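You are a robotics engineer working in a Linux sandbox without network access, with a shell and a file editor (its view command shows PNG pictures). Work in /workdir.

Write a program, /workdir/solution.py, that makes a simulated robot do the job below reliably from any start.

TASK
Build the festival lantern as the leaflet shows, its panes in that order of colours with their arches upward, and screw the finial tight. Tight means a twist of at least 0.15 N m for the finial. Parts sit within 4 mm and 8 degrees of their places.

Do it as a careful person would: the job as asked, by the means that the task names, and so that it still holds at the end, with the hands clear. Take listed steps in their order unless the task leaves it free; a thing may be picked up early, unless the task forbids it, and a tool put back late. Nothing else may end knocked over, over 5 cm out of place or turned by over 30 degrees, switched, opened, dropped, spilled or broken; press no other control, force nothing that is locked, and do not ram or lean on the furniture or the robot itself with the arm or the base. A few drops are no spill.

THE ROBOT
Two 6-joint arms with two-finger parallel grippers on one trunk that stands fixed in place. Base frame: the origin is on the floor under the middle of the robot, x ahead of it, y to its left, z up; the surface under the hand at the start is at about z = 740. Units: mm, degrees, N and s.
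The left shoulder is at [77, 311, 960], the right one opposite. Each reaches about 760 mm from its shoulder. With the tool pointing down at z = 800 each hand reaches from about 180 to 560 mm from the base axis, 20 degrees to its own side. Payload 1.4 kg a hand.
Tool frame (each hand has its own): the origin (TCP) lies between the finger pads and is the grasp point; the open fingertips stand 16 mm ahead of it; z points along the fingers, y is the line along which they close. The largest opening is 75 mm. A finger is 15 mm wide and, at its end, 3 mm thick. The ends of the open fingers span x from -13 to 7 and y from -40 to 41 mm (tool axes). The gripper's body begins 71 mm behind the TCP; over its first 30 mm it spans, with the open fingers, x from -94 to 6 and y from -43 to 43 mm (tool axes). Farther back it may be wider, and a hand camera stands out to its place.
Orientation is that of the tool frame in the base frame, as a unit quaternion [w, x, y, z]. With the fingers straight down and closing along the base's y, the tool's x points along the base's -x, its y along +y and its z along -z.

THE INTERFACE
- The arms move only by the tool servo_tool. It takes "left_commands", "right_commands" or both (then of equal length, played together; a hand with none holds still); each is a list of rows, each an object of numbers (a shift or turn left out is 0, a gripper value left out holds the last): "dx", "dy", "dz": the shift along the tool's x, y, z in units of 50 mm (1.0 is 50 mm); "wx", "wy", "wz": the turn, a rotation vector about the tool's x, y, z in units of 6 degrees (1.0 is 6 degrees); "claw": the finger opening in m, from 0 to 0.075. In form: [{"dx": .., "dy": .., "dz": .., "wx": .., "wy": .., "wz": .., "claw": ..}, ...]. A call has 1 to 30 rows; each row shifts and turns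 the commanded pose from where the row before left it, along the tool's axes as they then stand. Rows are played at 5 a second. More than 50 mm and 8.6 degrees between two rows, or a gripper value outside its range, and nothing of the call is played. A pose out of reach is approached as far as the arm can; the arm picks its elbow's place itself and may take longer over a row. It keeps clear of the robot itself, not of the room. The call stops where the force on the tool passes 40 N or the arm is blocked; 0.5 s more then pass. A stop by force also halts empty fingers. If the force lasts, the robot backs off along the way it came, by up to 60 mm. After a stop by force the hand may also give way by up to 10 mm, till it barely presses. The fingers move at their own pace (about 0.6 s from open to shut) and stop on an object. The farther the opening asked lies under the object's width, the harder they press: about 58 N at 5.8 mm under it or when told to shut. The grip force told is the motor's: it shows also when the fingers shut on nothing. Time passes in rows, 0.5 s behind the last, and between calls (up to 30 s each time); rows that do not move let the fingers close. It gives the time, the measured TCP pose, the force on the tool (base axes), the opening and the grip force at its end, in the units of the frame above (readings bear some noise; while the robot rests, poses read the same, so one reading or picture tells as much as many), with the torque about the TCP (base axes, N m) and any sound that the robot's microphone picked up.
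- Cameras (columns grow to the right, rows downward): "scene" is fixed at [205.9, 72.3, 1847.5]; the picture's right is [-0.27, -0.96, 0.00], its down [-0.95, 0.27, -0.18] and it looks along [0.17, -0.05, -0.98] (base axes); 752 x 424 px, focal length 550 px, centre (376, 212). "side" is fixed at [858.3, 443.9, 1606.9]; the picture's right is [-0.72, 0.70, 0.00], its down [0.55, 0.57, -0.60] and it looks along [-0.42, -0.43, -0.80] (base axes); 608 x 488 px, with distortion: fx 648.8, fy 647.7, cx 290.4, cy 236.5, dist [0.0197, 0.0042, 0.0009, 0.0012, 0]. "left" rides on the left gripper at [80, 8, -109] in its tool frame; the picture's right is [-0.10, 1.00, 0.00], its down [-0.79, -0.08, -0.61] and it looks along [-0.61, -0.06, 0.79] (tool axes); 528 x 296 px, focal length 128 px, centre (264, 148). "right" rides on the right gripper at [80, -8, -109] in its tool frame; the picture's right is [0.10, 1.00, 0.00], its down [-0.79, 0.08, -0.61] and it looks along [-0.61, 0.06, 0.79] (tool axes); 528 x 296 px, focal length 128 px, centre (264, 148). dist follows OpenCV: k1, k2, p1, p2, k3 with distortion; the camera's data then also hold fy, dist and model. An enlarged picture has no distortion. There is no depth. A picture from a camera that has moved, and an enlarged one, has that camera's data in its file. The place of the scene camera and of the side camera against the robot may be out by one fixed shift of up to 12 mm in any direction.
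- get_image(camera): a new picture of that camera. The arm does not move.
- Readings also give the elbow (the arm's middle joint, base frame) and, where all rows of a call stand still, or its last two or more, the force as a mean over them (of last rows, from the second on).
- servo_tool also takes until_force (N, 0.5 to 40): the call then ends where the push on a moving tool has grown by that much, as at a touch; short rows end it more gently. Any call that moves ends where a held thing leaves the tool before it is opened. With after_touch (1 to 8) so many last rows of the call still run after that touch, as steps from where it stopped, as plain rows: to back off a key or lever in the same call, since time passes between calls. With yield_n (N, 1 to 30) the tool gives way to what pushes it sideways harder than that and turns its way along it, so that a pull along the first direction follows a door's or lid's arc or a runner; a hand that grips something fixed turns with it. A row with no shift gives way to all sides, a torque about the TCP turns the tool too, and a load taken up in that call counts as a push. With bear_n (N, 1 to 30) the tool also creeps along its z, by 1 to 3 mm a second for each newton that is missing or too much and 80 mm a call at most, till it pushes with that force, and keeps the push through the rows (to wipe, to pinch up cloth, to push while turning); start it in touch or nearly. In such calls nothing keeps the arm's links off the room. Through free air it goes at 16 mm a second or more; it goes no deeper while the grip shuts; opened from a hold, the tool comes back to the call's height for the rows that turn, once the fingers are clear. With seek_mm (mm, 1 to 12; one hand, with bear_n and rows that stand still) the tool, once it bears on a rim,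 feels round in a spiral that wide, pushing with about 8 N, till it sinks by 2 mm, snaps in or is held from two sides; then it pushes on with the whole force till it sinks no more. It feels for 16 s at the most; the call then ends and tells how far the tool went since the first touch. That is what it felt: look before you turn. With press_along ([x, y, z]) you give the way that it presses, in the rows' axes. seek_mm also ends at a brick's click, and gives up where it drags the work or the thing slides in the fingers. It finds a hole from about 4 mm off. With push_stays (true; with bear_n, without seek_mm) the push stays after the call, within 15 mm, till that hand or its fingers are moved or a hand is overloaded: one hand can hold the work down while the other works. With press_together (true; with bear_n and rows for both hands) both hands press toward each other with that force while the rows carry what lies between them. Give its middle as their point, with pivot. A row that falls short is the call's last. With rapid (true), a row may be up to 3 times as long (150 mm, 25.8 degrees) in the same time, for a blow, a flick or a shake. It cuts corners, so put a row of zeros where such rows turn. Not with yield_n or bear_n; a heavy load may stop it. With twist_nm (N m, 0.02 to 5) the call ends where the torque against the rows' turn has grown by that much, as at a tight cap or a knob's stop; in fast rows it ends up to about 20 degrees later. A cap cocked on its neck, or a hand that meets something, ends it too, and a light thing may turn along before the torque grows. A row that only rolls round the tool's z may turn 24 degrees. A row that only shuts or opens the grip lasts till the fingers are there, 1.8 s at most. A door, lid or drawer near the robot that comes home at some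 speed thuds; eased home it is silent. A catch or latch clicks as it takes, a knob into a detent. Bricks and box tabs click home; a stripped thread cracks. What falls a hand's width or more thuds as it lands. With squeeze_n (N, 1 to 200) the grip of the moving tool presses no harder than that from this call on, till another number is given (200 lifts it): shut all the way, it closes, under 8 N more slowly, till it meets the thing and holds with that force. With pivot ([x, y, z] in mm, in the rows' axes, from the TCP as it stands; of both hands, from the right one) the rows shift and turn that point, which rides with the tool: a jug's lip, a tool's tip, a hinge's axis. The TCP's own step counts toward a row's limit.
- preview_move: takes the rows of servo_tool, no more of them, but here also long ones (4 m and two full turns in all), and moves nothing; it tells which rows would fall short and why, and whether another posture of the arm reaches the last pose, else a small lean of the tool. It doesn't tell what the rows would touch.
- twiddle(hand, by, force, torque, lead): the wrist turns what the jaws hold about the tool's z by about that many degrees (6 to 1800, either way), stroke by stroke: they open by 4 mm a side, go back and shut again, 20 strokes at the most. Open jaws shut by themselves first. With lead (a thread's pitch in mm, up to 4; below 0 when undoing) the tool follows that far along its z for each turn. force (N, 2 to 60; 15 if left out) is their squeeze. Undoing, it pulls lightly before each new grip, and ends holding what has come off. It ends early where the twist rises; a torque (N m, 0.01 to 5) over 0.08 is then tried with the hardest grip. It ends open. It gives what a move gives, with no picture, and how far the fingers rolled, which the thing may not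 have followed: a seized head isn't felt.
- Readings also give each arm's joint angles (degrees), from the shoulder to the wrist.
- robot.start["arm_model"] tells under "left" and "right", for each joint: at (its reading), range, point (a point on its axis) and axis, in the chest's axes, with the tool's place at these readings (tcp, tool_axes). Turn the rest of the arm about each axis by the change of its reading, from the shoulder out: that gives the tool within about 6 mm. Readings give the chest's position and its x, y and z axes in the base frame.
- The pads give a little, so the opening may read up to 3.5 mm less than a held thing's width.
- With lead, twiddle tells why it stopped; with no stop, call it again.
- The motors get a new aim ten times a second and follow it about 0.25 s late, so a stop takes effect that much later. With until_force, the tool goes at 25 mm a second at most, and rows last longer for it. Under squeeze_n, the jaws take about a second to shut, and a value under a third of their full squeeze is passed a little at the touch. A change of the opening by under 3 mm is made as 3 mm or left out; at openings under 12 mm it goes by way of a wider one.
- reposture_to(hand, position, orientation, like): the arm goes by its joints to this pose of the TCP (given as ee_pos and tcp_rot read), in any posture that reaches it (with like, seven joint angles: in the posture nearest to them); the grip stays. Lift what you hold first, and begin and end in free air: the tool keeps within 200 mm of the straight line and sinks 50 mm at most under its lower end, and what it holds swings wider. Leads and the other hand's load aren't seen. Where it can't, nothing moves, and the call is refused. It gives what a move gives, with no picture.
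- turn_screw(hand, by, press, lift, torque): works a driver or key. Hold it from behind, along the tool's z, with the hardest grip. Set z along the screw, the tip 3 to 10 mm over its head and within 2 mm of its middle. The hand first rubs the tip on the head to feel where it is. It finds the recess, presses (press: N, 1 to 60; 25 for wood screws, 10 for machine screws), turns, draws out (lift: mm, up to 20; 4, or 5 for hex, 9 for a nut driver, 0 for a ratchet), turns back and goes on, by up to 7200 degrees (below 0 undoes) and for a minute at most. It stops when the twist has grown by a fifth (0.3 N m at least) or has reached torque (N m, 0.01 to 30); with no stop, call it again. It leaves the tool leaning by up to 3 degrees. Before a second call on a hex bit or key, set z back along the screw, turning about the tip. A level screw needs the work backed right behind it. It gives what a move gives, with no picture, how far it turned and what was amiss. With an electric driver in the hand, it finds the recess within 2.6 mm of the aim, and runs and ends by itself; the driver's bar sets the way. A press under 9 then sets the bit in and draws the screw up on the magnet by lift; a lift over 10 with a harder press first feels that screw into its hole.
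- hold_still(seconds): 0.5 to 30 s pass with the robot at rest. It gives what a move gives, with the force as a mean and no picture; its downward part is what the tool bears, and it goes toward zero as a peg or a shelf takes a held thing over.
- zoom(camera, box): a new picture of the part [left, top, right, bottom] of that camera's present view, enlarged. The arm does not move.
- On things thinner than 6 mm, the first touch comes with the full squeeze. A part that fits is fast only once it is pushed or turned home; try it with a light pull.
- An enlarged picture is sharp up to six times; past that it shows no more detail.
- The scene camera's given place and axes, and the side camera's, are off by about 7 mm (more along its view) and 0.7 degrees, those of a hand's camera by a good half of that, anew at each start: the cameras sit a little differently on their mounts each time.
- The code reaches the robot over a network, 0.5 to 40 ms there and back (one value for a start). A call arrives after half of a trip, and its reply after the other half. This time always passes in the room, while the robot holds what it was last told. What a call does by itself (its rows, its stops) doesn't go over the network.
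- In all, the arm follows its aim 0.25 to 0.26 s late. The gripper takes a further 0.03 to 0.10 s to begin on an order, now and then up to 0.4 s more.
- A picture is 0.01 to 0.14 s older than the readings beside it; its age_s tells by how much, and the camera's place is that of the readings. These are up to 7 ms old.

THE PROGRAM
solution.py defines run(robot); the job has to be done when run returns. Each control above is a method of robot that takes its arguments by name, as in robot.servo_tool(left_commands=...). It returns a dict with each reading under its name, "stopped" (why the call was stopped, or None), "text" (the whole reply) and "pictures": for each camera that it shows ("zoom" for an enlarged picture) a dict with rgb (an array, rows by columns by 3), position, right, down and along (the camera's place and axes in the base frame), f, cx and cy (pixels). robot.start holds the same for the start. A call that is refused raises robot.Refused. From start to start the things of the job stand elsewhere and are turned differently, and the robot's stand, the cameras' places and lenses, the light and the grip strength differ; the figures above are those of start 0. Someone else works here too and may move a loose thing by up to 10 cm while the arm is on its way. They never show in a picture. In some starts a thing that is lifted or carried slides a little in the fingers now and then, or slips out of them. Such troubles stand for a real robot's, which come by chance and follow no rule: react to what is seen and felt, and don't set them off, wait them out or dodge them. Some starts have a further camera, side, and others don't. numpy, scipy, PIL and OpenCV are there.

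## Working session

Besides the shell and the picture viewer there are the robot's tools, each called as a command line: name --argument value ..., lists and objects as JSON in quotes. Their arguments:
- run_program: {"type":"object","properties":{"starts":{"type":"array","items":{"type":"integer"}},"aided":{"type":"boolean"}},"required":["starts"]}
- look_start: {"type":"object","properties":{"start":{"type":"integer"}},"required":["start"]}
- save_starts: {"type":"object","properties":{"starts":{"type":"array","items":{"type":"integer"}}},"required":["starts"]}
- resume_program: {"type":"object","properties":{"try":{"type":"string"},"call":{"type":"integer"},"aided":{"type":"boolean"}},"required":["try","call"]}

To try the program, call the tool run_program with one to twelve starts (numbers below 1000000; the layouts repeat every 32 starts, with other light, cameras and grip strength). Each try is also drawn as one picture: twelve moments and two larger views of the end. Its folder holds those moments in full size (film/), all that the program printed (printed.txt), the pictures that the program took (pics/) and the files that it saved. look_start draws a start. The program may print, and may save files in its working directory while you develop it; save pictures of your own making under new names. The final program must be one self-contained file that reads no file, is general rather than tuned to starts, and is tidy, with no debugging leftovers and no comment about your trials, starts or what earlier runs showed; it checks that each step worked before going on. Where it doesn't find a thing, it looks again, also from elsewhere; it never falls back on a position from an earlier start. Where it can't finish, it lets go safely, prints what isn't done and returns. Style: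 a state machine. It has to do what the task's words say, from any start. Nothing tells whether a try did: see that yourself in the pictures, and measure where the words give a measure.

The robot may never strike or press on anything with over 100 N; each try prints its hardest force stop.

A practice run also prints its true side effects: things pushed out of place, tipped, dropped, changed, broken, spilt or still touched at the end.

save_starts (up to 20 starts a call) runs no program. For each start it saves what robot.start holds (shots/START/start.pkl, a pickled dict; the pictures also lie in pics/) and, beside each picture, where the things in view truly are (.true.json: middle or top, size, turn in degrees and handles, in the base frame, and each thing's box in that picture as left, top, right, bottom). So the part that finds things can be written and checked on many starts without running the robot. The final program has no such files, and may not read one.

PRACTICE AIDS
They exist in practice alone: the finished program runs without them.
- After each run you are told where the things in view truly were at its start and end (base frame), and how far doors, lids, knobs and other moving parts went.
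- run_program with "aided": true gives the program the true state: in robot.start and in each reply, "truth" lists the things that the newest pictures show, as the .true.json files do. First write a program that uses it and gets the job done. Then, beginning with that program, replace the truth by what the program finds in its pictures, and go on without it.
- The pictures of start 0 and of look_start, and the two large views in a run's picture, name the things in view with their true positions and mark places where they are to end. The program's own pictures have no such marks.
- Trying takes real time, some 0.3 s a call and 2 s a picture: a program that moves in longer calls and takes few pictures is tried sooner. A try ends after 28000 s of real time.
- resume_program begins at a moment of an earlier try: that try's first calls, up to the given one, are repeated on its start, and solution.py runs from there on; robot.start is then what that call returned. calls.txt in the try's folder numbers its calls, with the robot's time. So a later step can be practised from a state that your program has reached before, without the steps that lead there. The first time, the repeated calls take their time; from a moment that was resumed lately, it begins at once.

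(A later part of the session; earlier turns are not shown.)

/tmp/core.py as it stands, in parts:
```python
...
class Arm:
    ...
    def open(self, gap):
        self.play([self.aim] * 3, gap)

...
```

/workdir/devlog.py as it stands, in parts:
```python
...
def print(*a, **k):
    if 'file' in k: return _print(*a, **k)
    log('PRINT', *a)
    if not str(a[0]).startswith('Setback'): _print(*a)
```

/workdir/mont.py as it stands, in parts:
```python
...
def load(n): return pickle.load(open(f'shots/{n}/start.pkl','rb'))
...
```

```bash
cd /workdir && cat devlog.py st.py && grep LAB runs/032_start1/log.txt | tail -120 | cut -c1-190
```

```text
# ---- development logging
import time as _time, pickle as _pickle, traceback as _tb, os as _os
import builtins as _bi; _print = _bi.print
np.set_printoptions(precision=2, suppress=True, linewidth=220)
_LOG = open('log.txt', 'w'); _N = [0, 0.0, 0]; _TRUTH = [None]; _JOB = [None]; _OBS = []
def log(*a):
    print(f'[{_N[0]:4d} {_N[1]:6.1f}]', *a, file=_LOG, flush=True)
class _Robot:
    def __init__(s, r): s.r = r; s.start = r.start; s.Refused = r.Refused
    def __getattr__(s, n):
        def f(**k):
            r = getattr(s.r, n)(**k); _N[0] += 1; _N[1] = r.get('time_s', _N[1])
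            if r.get('truth'): _TRUTH[0] = r['truth']
            if r.get('stopped'): log('   STOPPED', r['stopped'])
            t = r.get('text', '')
            for l in t.split('\n'):
                if any(w in l.lower() for w in ('sound', 'click', 'thud', 'crack', 'heard', 'micro')): log('   TEXT', l[:200])
            if n == 'servo_tool' and set(k) - {'left_commands', 'right_commands', 'squeeze_n'} or n in ('twiddle',): log('   REPLY', [l[:200] for l in t.split('\n') if not l.startswith(('left_', 'right_', 'chest', 'time_s'))])
            return r
        return f
def _overlay(view, scene, match):
    im = view.rgb[:, :, ::-1].copy()
    for e in match.edges:
        if e.view is view:
            for p, w, m in zip(view.project(carry(e.body.world, e.local)), e.weight, e.misses()):
                q = np.round(p).astype(int)
                if 0 <= q[0] < im.shape[1] and 0 <= q[1] < im.shape[0]: im[q[1], q[0]] = (0, 255, 0) if w > .3 and abs(m) < 1.5 else (0, 0, 255)
    return im
def _pdesc(p):
    T = p.world; s = f'{p.name} {T[:3, 3]} ax{np.degrees(T[:2, 2])}'
    if p.parent: s += f' inhand {to_step(p.T @ _JOB[0].take.grip.T)}' if False else ''
    t = _TRUTH[0]
    if t and _JOB[0].O is not None:
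        t = t['things'] if isinstance(t, dict) else t
        c = carry(T, (p.skin.min(0) + p.skin.max(0)) / 2); k = 'pane' if p.name in PANE_COLOURS else p.name
        t = [x for x in t if k in x['name'].split()[-1]]
        if t:
            x = min(t, key=lambda x: norm(x['centre'] - _JOB[0].O - c)); s += f' | est-true {c - (x["centre"] - _JOB[0].O)} tilt {x["tilt"]}'
    return s
_observe = Job.observe
def _obs(self, arm, focus, radius, parts=None, *a, **k):
    T0 = arm.tool.T.copy(); P0 = {p: p.T.copy() for p in parts or {}}; t = _time.process_time()
    views, m = _observe(self, arm, focus, radius, parts, *a, **k); _N[2] += 1
    log(f' obs{_N[2]} {arm.side[0]} tcp {arm.tool.T[:3, 3]} d {to_step(inverse(T0) @ arm.tool.T)} sup {m.support()[0]:.0f}/{m.support()[1]:.2f} {_time.process_time() - t:.1f}s')
    for p in P0: log(f'      {_pdesc(p)} moved {to_step(inverse(P0[p]) @ p.T)} sup {m.support(p)[0]:.0f}/{m.support(p)[1]:.2f}')
    cv2.imwrite(f'o{_N[2]:03d}.jpg', np.hstack([_overlay(v, None, m) for v in views]), [1, 90, cv2.IMWRITE_JPEG_SAMPLING_FACTOR, cv2.IMWRITE_JPEG_SAMPLING_FACTOR_444])
    _OBS.append(dict(n=_N[2], call=_N[0], side=arm.side, tool=arm.tool.T, read=arm.read, gap=arm.gap, mount=arm.eye.body.T, bal=views[0].balance, free=[self.room.parts.index(p) for p in P0 if p in self.room.parts],
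                     parts=[(p.name, p.world, p.steady, p.parent is not None) for p in self.room.parts], cams=[(v.f, v.centre) for v in views], truth=_TRUTH[0]))
    return views, m
Job.observe = _obs
_play = Arm.play
def _pl(self, readings, claw=None, **o):
    r = _play(self, readings, claw, **o); e = self.foot[:3, :3] @ (self.read[:3, 3] - readings[-1][:3, 3])
    log(f'   play {self.side[0]} n{len(readings)} claw {claw} {o or ""} tcp {self.tool.T[:3, 3]} err {e} {apart(self.read, readings[-1])[1]:.2f} F {self.force} M {self.torque} gap {self.gap}')
    return r
Arm.play = _pl
def _sdesc(s):
    if s is None: return 'None'
    T = s.tool; q = s.arm.joints_for(T); return f'{s.arm.side[0]} at {s.seat[:3, 3].round()} tilt{angle_between(T[:3, 2], -UP):.0f} w{s.grip.width} c{s.cost:.1f} q{q.round()}'
import io as _io, zlib as _zlib, base64 as _b64
View.__getstate__ = lambda s: {k: v for k, v in s.__dict__.items() if k not in ('rgb', 'smooth')}
Part.__getstate__ = lambda s: {k: v for k, v in s.__dict__.items() if k not in ('skin', 'solids')}
def _pset(s, d): Part.__init__(s, d['name']); s.__dict__.update(d)
Part.__setstate__ = _pset
class _P(_pickle.Pickler):
    def persistent_id(s, o):
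        if isinstance(o, _Robot): return 'ROBOT'
        if isinstance(o, type) and globals().get(o.__name__) is o: return o.__name__
def _save(job, f, name):
    b = _io.BytesIO(); _P(b).dump((job, name, _N[:])); open(f, 'wb').write(_zlib.compress(b.getvalue()))
def _load(data, robot):
    u = type('U', (_pickle.Unpickler,), dict(persistent_load=lambda s, p: robot if p == 'ROBOT' else globals()[p]))(_io.BytesIO(_zlib.decompress(data)))
    return u.load()
def _wrap(name):
    f = getattr(Job, name)
    def g(self, *a):
        log('STATE', name, self.step.name if self.step else '', *a)
        if name in ('choose', 'screw', 'recover', 'fit', 'fetch', 'inspect') and self.steps: _save(self, f'ck{_N[0]:04d}_{name}.pkl', name)
        try: r = f(self, *a)
        except Setback as e: log('SETBACK', name, e); raise
        if name == 'survey': log(self.arms[0].board[:3, 3], [(p.name, p.T[:3, 3].round().tolist()) for p in self.room.parts[6:]])
        if name == 'plan' and r is State.FETCH: log('   take', _sdesc(self.take), '| put', _sdesc(self.put))
        return r
    setattr(Job, name, g)
for _n in [s.name.lower() for s in State] + ['recover']:
    if hasattr(Job, _n): _wrap(_n)
def run(robot):
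    if '_CK' in globals() and robot.start.get('time_s', 0) > 1:
        job, name, n = _load(_b64.b64decode(_CK), _Robot(robot)); _JOB[0] = job; _N[:] = n; first = State[name.upper()]
        job.room.fixtures[0].solids = fixtures()[0].solids
        for a in job.arms:
            a.eye.body.solids = CAMERA_SOLIDS
            st = a.stopped; a.note(robot.start) if a.side + '_ee_pos' in robot.start else None
            if apart(a.aim, a.read)[0] > 12: a.aim = a.read; job.witness = None; log('DIVERGED', a.side)
    else:
        job = _JOB[0] = Job(_Robot(robot)); job.O = None; t = robot.start.get('truth'); first = State.SURVEY
        if t:
            t = t['things'] if isinstance(t, dict) else t
            p = np.array([x['centre'] for x in t if 'pillar' in x['name']]); job.O = np.array([p[:, 0].min() + 100, p[:, 1].max() - 200, 749])
    try: experiment(job) if 'experiment' in globals() else job.run(first)
    except Exception: log(_tb.format_exc()); print(_tb.format_exc()[-300:])
    log('END cpu', _time.process_time()); _pickle.dump(_OBS, open('obs.pkl', 'wb'))
def print(*a, **k):
    if 'file' in k: return _print(*a, **k)
    log('PRINT', *a)
    if not str(a[0]).startswith('Setback'): _print(*a)
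# st.py RUN [start]: one line per step with setbacks
import sys,re,glob
for d in sorted(glob.glob(f'/workdir/runs/{sys.argv[1]}_*'+(sys.argv[2] if len(sys.argv)>2 else '')),key=lambda d:(len(d),d)):
    try: L=open(d+'/log.txt').read().split('\n')
    except Exception: continue
    out=[]; 
    for i,l in enumerate(L):
        c=l[1:5].strip()
        if 'STATE choose' in l: 
            m=l.split('choose')[1].strip(); out.append(m[:3]) if m else None
        elif 'SETBACK' in l: out.append(f'<{c} '+l.split('SETBACK ')[1].replace('the ','')[:70]+'>')
        elif 'STATE give_up' in l: out.append('GIVEUP')
        elif 'Traceback' in l: out.append('CRASH '+' / '.join(x.strip() for x in L[i:] if x and not x.startswith('['))[-260:])
        elif 'TEXT' in l: out.append(f'({c} '+l.split('TEXT ')[1][:20]+')')
        elif 'STATE screw' in l: out.append('SCREW')
    print(d.split('/')[-1],L[-2][:13],' '.join(out)[:int(sys.argv[3]) if len(sys.argv)>3 else 1100])
< truncated 169 characters >g by sight before opening; park witness during screw
[1332 1119.3] LAB run 14 d [3. 0.] y-82 r [2. 0.] y89 seen [  3.96  -0.87 195.93] F [1.6 3.2 2.7] Mz -0.04
[1357 1140.3] LAB run 15 d [ 4. -1.] y-86 r [ 3. -1.] y87 seen [  5.39  -2.01 195.78] F [ 0.  -1.5  0.4] Mz 0.03
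[1378 1159.9] LAB run 16 d [ 3. -1.] y-88 r [2. 0.] y90 seen [  4.13  -2.16 195.42] F [-1.9 -1.9  0.5] Mz 0.03
[1399 1179.3] LAB run 17 d [ 2. -1.] y-130 r [ 1. -1.] y88 seen [  1.64  -0.49 194.92] F [-1.  -1.5 -0.3] Mz 0.03
[1420 1199.2] LAB run 18 d [ 5. -1.] y109 r [ 4. -1.] y84 seen [  6.31  -2.32 195.47] F [-1.7 -1.3  0.3] Mz 0.02
[1441 1218.7] LAB run 19 d [ 3. -2.] y-11 r [ 2. -2.] y84 seen [  3.02  -2.26 195.31] F [-1.5 -2.2  0.3] Mz 0.09
[1462 1238.4] LAB run 20 d [ 5. -1.] y-131 r [ 4. -1.] y84 seen [  5.89  -1.34 195.44] F [0.6 1.7 4.4] Mz 0.06
[1491 1261.4] LAB run 21 d [ 5. -1.] y109 r [ 4. -1.] y84 seen [  5.79  -1.98 195.51] F [-1.4 -2.4  3.3] Mz 0.10
[1520 1284.5] LAB run 22 d [ 6. -1.] y-10 r [ 5. -1.] y84 seen [  6.69  -2.22 195.36] F [-2.1 -1.5  1.2] Mz 0.09
[1541 1304.3] LAB run 23 d [ 5. -1.] y-134 r [ 4. -1.] y84 seen [  4.95  -1.74 195.47] F [ 0.  -1.7  0.7] Mz 0.01
[1566 1325.7] LAB run 24 d [5. 0.] y102 r [4. 0.] y84 seen [  5.94  -0.85 195.63] F [-1.1 -1.5  1.2] Mz 0.06
[1595 1348.9] LAB run 25 d [6. 1.] y-20 r [5. 0.] y84 seen [  7.01   0.23 195.55] F [-1.3 -2.5  1.4] Mz 0.05
[1624 1372.0] LAB run 26 d [ 4. -1.] y-144 r [ 3. -1.] y83 seen [  4.84  -1.17 195.54] F [0.4 1.9 5.2] Mz 0.09
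[1649 1393.2] LAB run 27 d [4. 0.] y90 r [3. 0.] y84 seen [  4.91  -0.64 195.66] F [-1.1 -1.4 -0.4] Mz 0.02
[1670 1412.8] LAB run 28 d [4. 0.] y-37 r [ 3. -1.] y85 seen [  4.76  -1.14 195.6 ] F [-0.9 -3.4 -0.7] Mz 0.05
[1699 1436.2] LAB run 29 d [5. 1.] y-159 r [4. 1.] y83 seen [  6.04   0.09 195.6 ] F [-1.6 -2.7  2.5] Mz 0.07
[1730 1461.6] LAB run 30 d [ 5. -1.] y80 r [4. 0.] y83 seen [  5.2   -0.89 195.64] F [-0.1  2.9  5.1] Mz 0.07
[1751 1480.8] LAB run 31 d [2. 0.] y-43 r [1. 0.] y89 seen [  1.99  -0.25 195.33] F [-1.9 -2.7  0.1] Mz 0.02
[1776 1501.9] LAB run 32 d [4. 1.] y-167 r [3. 0.] y86 seen [  4.18  -0.03 195.48] F [-1.7 -1.7  0.7] Mz 0.06
[1805 1525.0] LAB run 33 d [ 4. -1.] y67 r [ 3. -1.] y84 seen [  4.78  -1.4  195.56] F [-1.8 -1.8  0.7] Mz 0.04
[1827 1540.9] LAB N=6 d [2. 2.] y68 r [2. 1.] y89 seen [  1.41   2.11 195.4 ] F [-0.5 -0.2  0.1] Mz -0.00
[1831 1542.8] LAB press [-1.5 -1.3 -4. ] d [2. 2.] y68 r [2. 1.] y89 seen [  0.5    1.46 195.6 ] F [1.5 0.4 2.9] Mz 0.02
[1835 1544.7] LAB press [-3.7 -3.2 -7.1] d [0. 1.] y68 r [1. 0.] y89 seen [ -0.32   1.33 195.5 ] F [1.5 1.4 3.1] Mz 0.03
[1839 1546.6] LAB press [ -5.3  -4.6 -10. ] d [-1.  1.] y68 r [0. 1.] y89 seen [ -0.85   1.96 195.22] F [2.1 0.2 6.1] Mz 0.00
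[1844 1549.7] LAB turn 12 [ -5.3  -4.9 -10. ] d [-3.  2.] y56 r [-2.  2.] y84 seen [ -1.99   2.49 195.31] F [ 0.  -1.2  3.4] Mz 0.06
[1851 1552.7] LAB turn 24 [ -4.3  -5.4 -10. ] d [-1.  1.] y44 r [0. 2.] y82 seen [ -1.23   0.94 195.39] F [ 0.4 -0.3  4.5] Mz 0.03
[1856 1556.6] LAB turn 36 [ -3.8  -5.9 -10. ] d [1. 1.] y32 r [1. 1.] y82 seen [  0.52   0.45 195.53] F [ 0.7 -0.1  5.6] Mz 0.08
[1861 1559.7] LAB turn 48 [ -4.2  -6.3 -10. ] d [1. 0.] y20 r [1. 1.] y82 seen [  0.36  -0.5  195.28] F [-0.1  0.   4.1] Mz 0.05
[1866 1562.8] LAB turn 60 [ -4.7  -6.2 -10. ] d [ 2. -2.] y8 r [ 1. -1.] y83 seen [  1.04  -1.85 195.74] F [-0.1 -0.1  4.3] Mz 0.05
[1871 1565.8] LAB turn 72 [ -5.4  -5.4 -10. ] d [ 2. -2.] y-4 r [ 1. -2.] y82 seen [  1.81  -2.49 195.49] F [ 0.6 -0.4  4.1] Mz 0.12
[1876 1568.8] LAB turn 84 [ -6.4  -4.3 -10. ] d [ 1. -2.] y-17 r [ 0. -1.] y82 seen [  1.22  -2.04 195.47] F [1.  0.8 4.6] Mz 0.09
[1881 1571.8] LAB turn 96 [ -7.2  -3.5 -10. ] d [ 0. -2.] y-29 r [ 0. -2.] y82 seen [  0.35  -2.46 195.52] F [0.8 0.9 6. ] Mz 0.09
[1886 1574.9] LAB turn 108 [ -7.5  -2.4 -10. ] d [ 0. -3.] y-41 r [ 0. -2.] y81 seen [ -0.1   -2.96 195.45] F [ 0.8 -0.5  5.6] Mz 0.12
[1890 1576.8] LAB back d [ 0. -2.] y-39 r [-1. -2.] y83 seen [ -0.56  -2.71 195.48] F [0.7 0.2 4.3] Mz 0.07
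[1895 1579.2] LAB eased d [0. 0.] y-39 r [1. 0.] y89 seen [  0.57  -0.27 195.48] F [-0.8 -1.4 -0.2] Mz 0.01
[1912 1590.8] LAB N=10 d [1. 1.] y-38 r [2. 1.] y89 seen [ -0.26   1.79 195.09] F [-0.2 -0.2  2.2] Mz -0.04
[1916 1592.7] LAB press [-1.5 -1.3 -4. ] d [1. 1.] y-38 r [1. 1.] y90 seen [ -0.47   2.81 195.07] F [ 1.3 -0.7  4.1] Mz 0.00
[1920 1594.6] LAB press [-3.4 -3.1 -8. ] d [0. 2.] y-37 r [1. 1.] y90 seen [ -0.92   3.13 195.16] F [0.9 1.2 5.2] Mz -0.05
[1924 1596.6] LAB press [ -4.9  -5.1 -12. ] d [-1.  2.] y-37 r [0. 2.] y90 seen [ -1.18   4.15 195.27] F [ 1.2 -0.7  6.4] Mz -0.04
[1928 1598.6] LAB press [ -6.   -7.4 -15.6] d [-1.  3.] y-36 r [0. 2.] y91 seen [ -1.32   4.45 195.29] F [ 1.6 -0.1 10.7] Mz -0.03
[1933 1601.8] LAB turn 12 [ -5.6  -8.8 -15.6] d [-2.  3.] y-43 r [-1.  3.] y84 seen [ -0.9    5.27 195.49] F [-0.5 -1.   8.6] Mz 0.10
[1938 1604.9] LAB turn 24 [ -5.   -9.9 -15.6] d [1. 1.] y-54 r [1. 2.] y82 seen [  1.75   3.33 195.51] F [-1.3 -0.7  6.1] Mz 0.07
[1943 1608.1] LAB turn 36 [ -5.5 -10.5 -15.6] d [2. 0.] y-66 r [2. 1.] y82 seen [  3.35   2.44 195.62] F [-0.3 -1.5  4.8] Mz 0.12
[1948 1611.3] LAB turn 48 [ -6.5 -10.6 -15.6] d [ 3. -1.] y-78 r [2. 0.] y81 seen [  4.22   0.85 195.77] F [-0.1  1.   5.3] Mz 0.09
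[1953 1614.4] LAB turn 60 [ -7.8 -10.1 -15.6] d [ 2. -1.] y-90 r [ 1. -1.] y81 seen [  4.3    0.06 195.91] F [0.8 1.1 5.7] Mz 0.08
[1958 1617.5] LAB turn 72 [ -8.9  -9.4 -15.6] d [ 3. -2.] y-102 r [ 1. -2.] y81 seen [  3.68  -1.35 195.91] F [-0.4  0.3  5. ] Mz 0.10
[1963 1620.7] LAB turn 84 [-10.2  -8.5 -15.6] d [ 3. -1.] y-114 r [ 2. -2.] y80 seen [  3.97  -1.36 195.81] F [1.4 1.2 7.7] Mz 0.14
[1968 1623.8] LAB turn 96 [-11.6  -7.8 -15.6] d [ 2. -3.] y-126 r [ 1. -3.] y80 seen [  2.97  -3.35 196.09] F [ 0.7 -0.2  9. ] Mz 0.15
[1973 1626.9] LAB turn 108 [-12.6  -6.3 -15.6] d [ 1. -4.] y-137 r [ 1. -3.] y79 seen [  2.58  -4.37 196.01] F [ 0.6 -0.1  8. ] Mz 0.11
[1977 1628.9] LAB back d [ 0. -4.] y-135 r [ 0. -3.] y81 seen [  1.39  -4.06 195.96] F [1.4 1.2 8.4] Mz 0.07
[1981 1630.9] LAB back d [ 0. -4.] y-133 r [-1. -3.] y83 seen [  0.86  -3.98 195.9 ] F [1.1 1.1 7.4] Mz 0.05
[1987 1634.4] LAB eased d [2. 0.] y-133 r [1. 0.] y84 seen [  3.56  -0.81 196.  ] F [-0.8 -1.3  0.5] Mz 0.05
[2004 1646.7] LAB N=14 d [2. 0.] y-128 r [1. 0.] y89 seen [  1.42  -0.29 195.56] F [1.3 0.3 0.4] Mz 0.00
[2008 1648.7] LAB press [-1.5 -1.3 -4. ] d [ 1. -1.] y-128 r [0. 0.] y89 seen [  0.49  -0.54 195.56] F [1.5 1.3 3.1] Mz -0.01
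[2012 1650.8] LAB press [-3.8 -1.9 -8. ] d [0. 0.] y-128 r [0. 0.] y90 seen [ -0.07   0.53 195.44] F [ 0.1 -1.6  4.9] Mz 0.00
[2016 1652.8] LAB press [ -5.7  -2.9 -12. ] d [-2.  2.] y-128 r [-2.  2.] y90 seen [ -1.31   2.54 195.25] F [1.2 0.3 7.1] Mz 0.04
[2020 1655.0] LAB press [ -6.7  -4.9 -16. ] d [-3.  4.] y-127 r [-3.  4.] y91 seen [ -1.78   4.03 195.36] F [ 1.9 -0.1  9.2] Mz 0.02
[2024 1657.0] LAB press [ -7.1  -7.8 -20. ] d [-2.  4.] y-127 r [-2.  4.] y91 seen [ -1.38   4.45 195.19] F [-0.5 -1.3 10.9] Mz -0.02
[2028 1659.1] LAB press [ -7.4 -10.9 -23.1] d [-1.  3.] y-127 r [-2.  3.] y91 seen [ -0.93   3.65 195.21] F [ 0.8 -1.7 11.9] Mz -0.05
[2032 1661.1] LAB press [ -7.7 -13.3 -25.2] d [-1.  3.] y-127 r [-1.  3.] y91 seen [ -0.68   3.23 195.23] F [ 2.2 -1.  14.1] Mz -0.03
[2039 1664.3] LAB turn 12 [ -7.3 -14.7 -25.2] d [0. 1.] y-129 r [0. 1.] y88 seen [  0.62   2.73 195.2 ] F [ 0.1 -0.5 12.9] Mz 0.12
[2044 1668.4] LAB turn 24 [ -7.3 -15.2 -25.2] d [3. 1.] y-140 r [2. 1.] y82 seen [  3.13   2.5  195.52] F [-0.5  0.6  9.9] Mz 0.10
[2051 1671.5] LAB turn 36 [ -8.5 -15.5 -25.2] d [ 2. -1.] y-152 r [2. 0.] y81 seen [  1.83  -2.16 195.57] F [-0.2  0.4  8.6] Mz 0.11
[2056 1675.5] LAB turn 48 [ -9.5 -14.7 -25.2] d [ 3. -1.] y-163 r [ 2. -1.] y80 seen [  2.77  -2.29 195.83] F [1.  1.  7.4] Mz 0.12
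[2061 1678.7] LAB turn 60 [-11.  -13.9 -25.2] d [ 2. -1.] y-175 r [ 2. -2.] y81 seen [  2.38  -2.09 195.36] F [0.4 0.2 7.6] Mz 0.12
[2066 1681.8] LAB turn 72 [-12.4 -13.  -25.2] d [ 2. -2.] y173 r [ 1. -2.] y80 seen [  2.06  -2.43 195.36] F [0.8 0.7 6.5] Mz 0.10
[2071 1684.9] LAB turn 84 [-13.5 -11.8 -25.2] d [ 1. -2.] y161 r [ 0. -2.] y80 seen [  1.58  -1.71 195.65] F [0.4 0.4 8.3] Mz 0.12
[2076 1688.0] LAB turn 96 [-14.2 -10.9 -25.2] d [ 1. -2.] y149 r [ 0. -2.] y79 seen [  1.35  -2.17 195.85] F [ 1.7  0.3 11.7] Mz 0.14
[2081 1691.1] LAB turn 108 [-14.8  -9.7 -25.2] d [ 1. -3.] y139 r [ 0. -3.] y78 seen [  1.64  -3.64 195.79] F [ 1.8  0.5 13.7] Mz 0.19
[2085 1693.1] LAB back d [ 0. -4.] y141 r [-1. -3.] y80 seen [  0.23  -4.38 195.74] F [ 1.   0.8 11.4] Mz 0.08
[2089 1695.1] LAB back d [ 0. -5.] y142 r [-1. -4.] y82 seen [  0.23  -4.47 195.69] F [ 0.6  1.1 10.3] Mz 0.11
[2093 1697.1] LAB back d [ 0. -5.] y144 r [-1. -4.] y83 seen [ -0.22  -3.88 195.67] F [ 1.1  0.4 11.6] Mz 0.04
[2101 1702.3] LAB eased d [0. 1.] y145 r [-2.  0.] y86 seen [  0.51   1.33 196.46] F [-0.1  0.1  0.8] Mz 0.02
[2118 1714.6] LAB N=20 d [ 0. -1.] y146 r [0. 0.] y89 seen [ -1.39  -0.46 195.62] F [-0.3  0.4  0.4] Mz 0.01
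[2122 1716.7] LAB press [-1.5 -1.3 -4. ] d [0. 0.] y146 r [1. 0.] y89 seen [ -1.13  -0.5  195.4 ] F [ 1.6 -0.6  2.6] Mz 0.02
[2126 1718.7] LAB press [-2.7 -2.1 -8. ] d [0. 0.] y147 r [1. 1.] y89 seen [ -1.09   0.31 195.4 ] F [ 0.2 -1.3  6. ] Mz -0.03
[2130 1720.7] LAB press [ -3.9  -3.5 -12. ] d [-1.  1.] y147 r [0. 2.] y89 seen [ -1.26   0.48 195.32] F [ 1.2 -1.2  7.8] Mz -0.00
[2134 1722.8] LAB press [ -4.9  -5.2 -16. ] d [-1.  5.] y148 r [0. 6.] y90 seen [ -1.33   3.24 195.61] F [-0.3 -2.3 10.3] Mz -0.01
[2138 1724.8] LAB press [ -5.8  -9.  -20. ] d [-1.  4.] y148 r [0. 5.] y90 seen [ -0.82   2.32 195.45] F [-0.2 -2.  11.1] Mz -0.05
[2142 1726.7] LAB press [ -6.9 -12.3 -24. ] d [-1.  4.] y148 r [0. 5.] y91 seen [ -1.04   2.48 195.49] F [ 0.8 -1.8 13.8] Mz -0.01
[2146 1728.7] LAB press [ -7.8 -15.7 -28. ] d [-1.  3.] y149 r [0. 4.] y91 seen [ -0.82   1.89 195.39] F [-0.1 -1.  16.2] Mz -0.07
[2150 1730.7] LAB press [ -8.7 -18.6 -31.8] d [-1.  3.] y149 r [0. 4.] y91 seen [ -0.73   1.31 195.31] F [-0.3 -1.4 15.3] Mz -0.10
[2154 1732.6] LAB press [ -9.7 -21.5 -35.8] d [-1.  3.] y148 r [0. 4.] y91 seen [ -0.96   0.95 195.39] F [ 1.5 -1.6 18.8] Mz -0.13
[2158 1734.6] LAB press [ -9.3 -23.5 -37. ] d [-1.  2.] y148 r [0. 3.] y91 seen [ -1.23   0.13 195.42] F [ 0.8  0.4 18.1] Mz -0.15
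[2162 1736.5] LAB press [ -9.1 -25.3 -38.9] d [-1.  2.] y148 r [0. 2.] y90 seen [ -1.13  -0.18 195.36] F [ 0.8  0.6 19.1] Mz -0.14
[2167 1739.5] LAB turn 12 [ -8.  -26.3 -38.9] d [0. 1.] y147 r [1. 1.] y89 seen [ -0.67  -0.65 195.58] F [-2.5 -0.9 17. ] Mz 0.01
[2172 1742.6] LAB turn 24 [ -7.5 -26.7 -38.9] d [3. 1.] y138 r [4. 1.] y81 seen [  2.23  -0.59 195.94] F [-1.4 -0.4 14.8] Mz 0.16
[2177 1745.6] LAB turn 36 [ -8.7 -27.1 -38.9] d [ 6. -2.] y126 r [ 5. -1.] y80 seen [  5.05  -2.12 195.86] F [-0.9  0.  12.2] Mz 0.17
[2182 1748.7] LAB turn 48 [-11.3 -26.6 -38.9] d [ 6. -2.] y114 r [ 5. -2.] y79 seen [  4.97  -2.87 195.18] F [-2.   0.6  9.8] Mz 0.16
[2189 1751.8] LAB turn 60 [-13.9 -25.7 -38.9] d [ 6. -3.] y102 r [ 5. -3.] y79 seen [  5.77  -2.56 195.61] F [-1.4  1.4 10.4] Mz 0.16
[2196 1755.8] LAB turn 72 [-16.8 -24.5 -38.9] d [ 5. -3.] y90 r [ 4. -3.] y79 seen [  4.33  -3.38 195.37] F [-1.1  2.  10.5] Mz 0.18
[2201 1759.8] LAB turn 84 [-19.2 -23.  -38.9] d [ 4. -5.] y78 r [ 3. -4.] y78 seen [  4.13  -4.62 195.58] F [-0.3  2.  11.7] Mz 0.14
[2206 1762.9] LAB turn 96 [-21.4 -20.8 -38.9] d [ 3. -5.] y66 r [ 2. -4.] y77 seen [  3.15  -4.4  195.88] F [ 0.1  0.6 15.5] Mz 0.19
[2213 1765.9] LAB turn 108 [-23.  -18.6 -38.9] d [ 2. -5.] y56 r [ 1. -5.] y76 seen [  3.13  -4.82 196.09] F [-0.6  1.2 17.1] Mz 0.28
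[2219 1768.7] LAB back d [ 2. -6.] y57 r [ 1. -5.] y78 seen [  2.23  -5.12 196.27] F [-0.6  0.2 16.2] Mz 0.14
[2225 1771.4] LAB back d [ 2. -7.] y58 r [ 1. -6.] y79 seen [  1.65  -5.72 196.32] F [ 1.1  1.5 14.9] Mz 0.13
[2229 1774.1] LAB back d [ 1. -7.] y60 r [ 0. -7.] y81 seen [  0.68  -6.1  196.18] F [ 0.6  0.7 15.5] Mz 0.06
[2240 1782.1] LAB eased d [-1.  1.] y61 r [-3. -1.] y84 seen [  0.16   2.13 200.75] F [-0.3 -0.7 -0.2] Mz 0.04
[2269 1799.3] LAB N=26 d [ 1. -1.] y60 r [0. 0.] y88 seen [ -0.79   0.17 195.37] F [-1.1 -0.4 -0.5] Mz 0.01
[2273 1801.4] LAB press [-1.5 -1.3 -4. ] d [0. 0.] y60 r [0. 1.] y88 seen [ -0.9    0.44 195.49] F [1.  0.1 2.4] Mz 0.07
[2277 1803.4] LAB press [-3.  -2.8 -8. ] d [0. 1.] y60 r [-1.  2.] y89 seen [ -1.05   0.74 195.38] F [ 1.4 -0.3  5.9] Mz 0.03
[2281 1805.5] LAB press [ -4.2  -4.7 -12. ] d [-2.  4.] y61 r [-2.  5.] y89 seen [ -1.68   2.65 195.58] F [ 1.8 -1.5  9.3] Mz 0.02
[2285 1807.5] LAB press [ -4.8  -8.2 -16. ] d [-1.  3.] y61 r [-1.  3.] y89 seen [ -1.06   2.06 195.44] F [ 1.3 -1.  11.1] Mz -0.02
[2291 1809.6] LAB press [ -5.7 -11.3 -20. ] d [0. 2.] y61 r [0. 3.] y89 seen [ -0.54   1.15 195.4 ] F [-0.7 -1.9 10.6] Mz -0.05
[2295 1812.5] LAB press [ -6.9 -14.  -24. ] d [0. 2.] y61 r [-1.  3.] y89 seen [ -0.39   0.91 195.39] F [ 0.5 -2.5 12.2] Mz -0.06
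[2299 1814.5] LAB press [ -8.1 -16.5 -28. ] d [-1.  2.] y61 r [-1.  2.] y89 seen [ -0.24   0.44 195.42] F [ 2.8 -0.6 15.6] Mz -0.06
[2305 1816.5] LAB press [ -9.3 -18.9 -32. ] d [-1.  2.] y61 r [-1.  3.] y89 seen [ -0.13   0.54 195.49] F [ 2.4 -1.2 18. ] Mz -0.02
[2309 1819.5] LAB press [-10.4 -21.5 -36. ] d [-1.  2.] y61 r [-1.  3.] y89 seen [  0.17   0.24 195.4 ] F [ 0.6 -1.6 19.2] Mz -0.07
[2313 1821.5] LAB press [-11.5 -24.  -40. ] d [0. 2.] y61 r [-1.  3.] y89 seen [  0.53   0.38 195.45] F [ 0.7 -2.7 20.8] Mz -0.05
[2319 1823.5] LAB press [-12.7 -26.7 -44. ] d [0. 2.] y61 r [0. 2.] y89 seen [  0.8  -0.3 195.6] F [ 0.3 -1.6 22.9] Mz -0.08
[2325 1826.4] LAB press [-13.5 -29.  -47.1] d [0. 2.] y61 r [0. 2.] y89 seen [  1.13  -0.32 195.53] F [ 0.  -2.5 23. ] Mz -0.10
[2331 1829.3] LAB press [-14.2 -31.3 -50.1] d [0. 2.] y61 r [0. 2.] y89 seen [  1.34  -0.94 195.9 ] F [ 1.1 -0.1 24.2] Mz -0.05
[2337 1832.1] LAB press [-14.4 -33.1 -51.9] d [0. 1.] y61 r [0. 2.] y89 seen [  1.66  -1.09 195.73] F [-0.5 -0.5 22.9] Mz -0.09
[2344 1836.0] LAB turn 12 [-13.9 -34.2 -51.9] d [0. 1.] y61 r [0. 1.] y88 seen [  1.9   -2.99 195.84] F [-0.7  0.1 22.1] Mz 0.01
[2351 1840.0] LAB turn 24 [-14.  -34.8 -51.9] d [1. 1.] y60 r [1. 2.] y88 seen [  1.24  -2.93 195.35] F [-3.5 -1.2 20.3] Mz 0.06
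[2358 1844.0] LAB turn 36 [-14.4 -35.4 -51.9] d [ 7. -1.] y55 r [ 6. -1.] y83 seen [  5.54  -3.44 195.27] F [-1.5  0.4 16.9] Mz 0.11
[2363 1847.9] LAB turn 48 [-17.1 -35.2 -51.9] d [ 7. -3.] y48 r [ 6. -2.] y80 seen [  5.63  -4.46 195.17] F [-1.5 -0.3 14.3] Mz 0.16
[2368 1851.0] LAB turn 60 [-20.3 -34.1 -51.9] d [ 7. -3.] y44 r [ 6. -3.] y79 seen [  5.56  -4.23 195.11] F [-1.1  1.4 12.7] Mz 0.19
[2375 1854.0] LAB turn 72 [-23.6 -32.8 -51.9] d [ 6. -4.] y37 r [ 5. -3.] y78 seen [  5.2   -3.84 195.04] F [-1.3  1.9 13.7] Mz 0.20
[2382 1858.1] LAB turn 84 [-26.6 -31.2 -51.9] d [ 6. -5.] y32 r [ 5. -5.] y77 seen [  4.66  -5.09 195.21] F [-0.3  2.6 15.9] Mz 0.19
```

```bash
cd /workdir && python3 - <<'E' 2>&1 | head -30
import pickle,glob,json
seen={}
for f in sorted(glob.glob('runs/03[0-2]*/obs.pkl')):
    try: O=pickle.load(open(f,'rb'))
    except Exception as e: print(f,e); continue
    for o in O:
        t=o['truth']
        if not t: continue
        t=t['things'] if isinstance(t,dict) else t
        for x in t:
            if any(k in x['name'] for k in ('bead','finial','dome','ring')): seen.setdefault(x['name'],[]).append((f[5:8],o['n'],{k:v for k,v in x.items() if k not in('name','box')}))
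for k,v in seen.items(): print(k,len(v),str(v[0])[:260],'\n   ',str(v[-1])[:260])
E
ls runs | tail -8; cat t_stroke.py | head -30; cat dev.py | head -60
```

```text
roof ring 474 ('030', 255, {'centre': [465.0, 20.0, 861.0], 'size': [159.0, 142.0, 12.0], 'yaw': 90.0, 'tilt': 0, 'foot_top_z': [855.0, 867.0]}) 
    ('032', 558, {'centre': [469.0, 14.0, 862.0], 'size': [159.0, 142.0, 12.0], 'yaw': 78.0, 'tilt': 1, 'foot_top_z': [855.0, 869.0]})
lantern dome 474 ('030', 255, {'centre': [466.0, 19.0, 905.0], 'size': [104.0, 104.0, 90.0], 'yaw': -31.0, 'tilt': 0, 'foot_top_z': [860.0, 950.0]}) 
    ('032', 558, {'centre': [470.0, 13.0, 906.0], 'size': [104.0, 104.0, 90.0], 'yaw': 33.0, 'tilt': 1, 'foot_top_z': [860.0, 952.0]})
finial bead 468 ('030', 255, {'centre': [388.0, -298.0, 756.0], 'size': [25.0, 25.0, 14.0], 'yaw': -108.0, 'tilt': 0, 'foot_top_z': [749.0, 763.0]}) 
    ('032', 558, {'centre': [470.0, 14.0, 936.0], 'size': [25.0, 25.0, 14.0], 'yaw': -22.0, 'tilt': 1, 'foot_top_z': [929.0, 943.0]})
finial 48 ('030', 255, {'centre': [335.0, -340.0, 762.0], 'size': [26.0, 26.0, 34.0], 'yaw': 27.0, 'tilt': 90, 'foot_top_z': [746.0, 777.0]}) 
    ('032', 260, {'centre': [335.0, -340.0, 762.0], 'size': [26.0, 26.0, 34.0], 'yaw': 27.0, 'tilt': 90, 'foot_top_z': [746.0, 777.0]})
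025_start9
026_start1
027_start1
028_start1
029_start1
030_start1
031_start1
032_start1
from t_plan import *
for o in sorted(set(ORIGIN.values())):
    room,arms=world(o); room.parts=[Part('ring',pose(106*UP)),Part('dome',pose(111*UP))]; obs=room.obstacles(); out=f'{o} '
    for arm in arms:
        out+=f' | {arm.side[0]} '
        for tilt in (20,30,40,50,60,70,80):
            az=np.arange(-180,180,3); T=np.array([spun(a,197*UP)@pinch(8*UP,tilt,(0.8,12.5)) for a in az]); q=arm.joints_for(T); ok=arm.margin(q)>4
            for i in np.flatnonzero(ok): ok[i]=min(room.clearance(arm,q[i],[Bulk.of_hand(34)],obs))>4
            out+=f'{tilt}:[{az[ok].min()},{az[ok].max()}]{ok.sum()*3} ' if ok.any() else ''
    print(out)
print(arms[0].linkage.limits)
import os, pickle, json, glob, sys, time
_src=''.join(open(f).read() for f in sorted(glob.glob('/workdir/src/*.py')))
open('/tmp/core.py','w').write(_src)
exec(compile(_src,'/tmp/core.py','exec'))
np.set_printoptions(precision=2, suppress=True, linewidth=200)
ORIGIN={0:(465,-30),1:(465,20),2:(465,-80),3:(565,70),4:(465,-30),5:(465,20),6:(515,20),7:(515,-80),8:(465,-80),9:(415,-30),10:(465,-30),11:(515,20)}
def origin(n): return np.array([*ORIGIN[n%32],749.])
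def q2R(q): return Rotation.from_quat([q[1],q[2],q[3],q[0]]).as_matrix()
def loadpic(f):
    c=json.load(open(f[:-4]+'.json')); c['rgb']=cv2.imread(f)[:,:,::-1].copy(); return c
def cam_pose(c):
    u,_,v=np.linalg.svd(np.array([c['right'],c['down'],c['along']],float).T); return pose(c['position'],u@v)
def overlay(view,scene,scale=2,match=None,spacing=3,only=None):
    im=cv2.resize(view.rgb[:,:,::-1],None,fx=scale,fy=scale,interpolation=cv2.INTER_CUBIC)
    eye=view.camera.world[:3,3]
    for b in only or scene:
        if not b.solids: continue
        loc,d=view.outline(b,spacing); P=carry(b.world,loc); px=view.project(P); i=np.flatnonzero(view.inside(px))
        if not len(i): continue
        al=unit(view.project(P[i]+.01*d[i]@b.world[:3,:3].T)-px[i]); n=al[:,::-1]*[1,-1]
        dep,_,_=view.cast(scene,np.r_[px[i]-.004*n,px[i]+.004*n]); ok=np.abs(dep.reshape(2,-1).min(0)-np.linalg.norm(P[i]-eye,axis=1))<1.2
        for p in px[i][ok]:
            q=np.round((p+.5)*scale-.5).astype(int); im[q[1]:q[1]+1,q[0]:q[0]+1]=(0,255,0)
    if match:
        for e in match.edges:
            if e.view is view:
                for p,w,m in zip(e.found,e.weight,e.misses()):
                    if w>.3 and abs(m)>1.5: cv2.circle(im,tuple(np.round((p+.5)*scale-.5).astype(int)),1,(0,0,255),-1)
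    return im
def sheet(ims,nc,out):
    H=max(i.shape[0] for i in ims); W=max(i.shape[1] for i in ims)
    ims=[cv2.copyMakeBorder(i,0,H-i.shape[0],0,W-i.shape[1],0) for i in ims]
    while len(ims)%nc: ims.append(ims[0]*0)
    cv2.imwrite(out,np.vstack([np.hstack(ims[i:i+nc]) for i in range(0,len(ims),nc)]))
def stocked():
    s=fixtures()+[Body('pillar',SOLIDS['pillar'],T.copy()) for T in PILLAR_STANDS]
    return s+[Body(c,SOLIDS[c],T.copy()) for c,T in zip(['pink','blue','blue','green','green','pink'],PANE_STANDS)]
```

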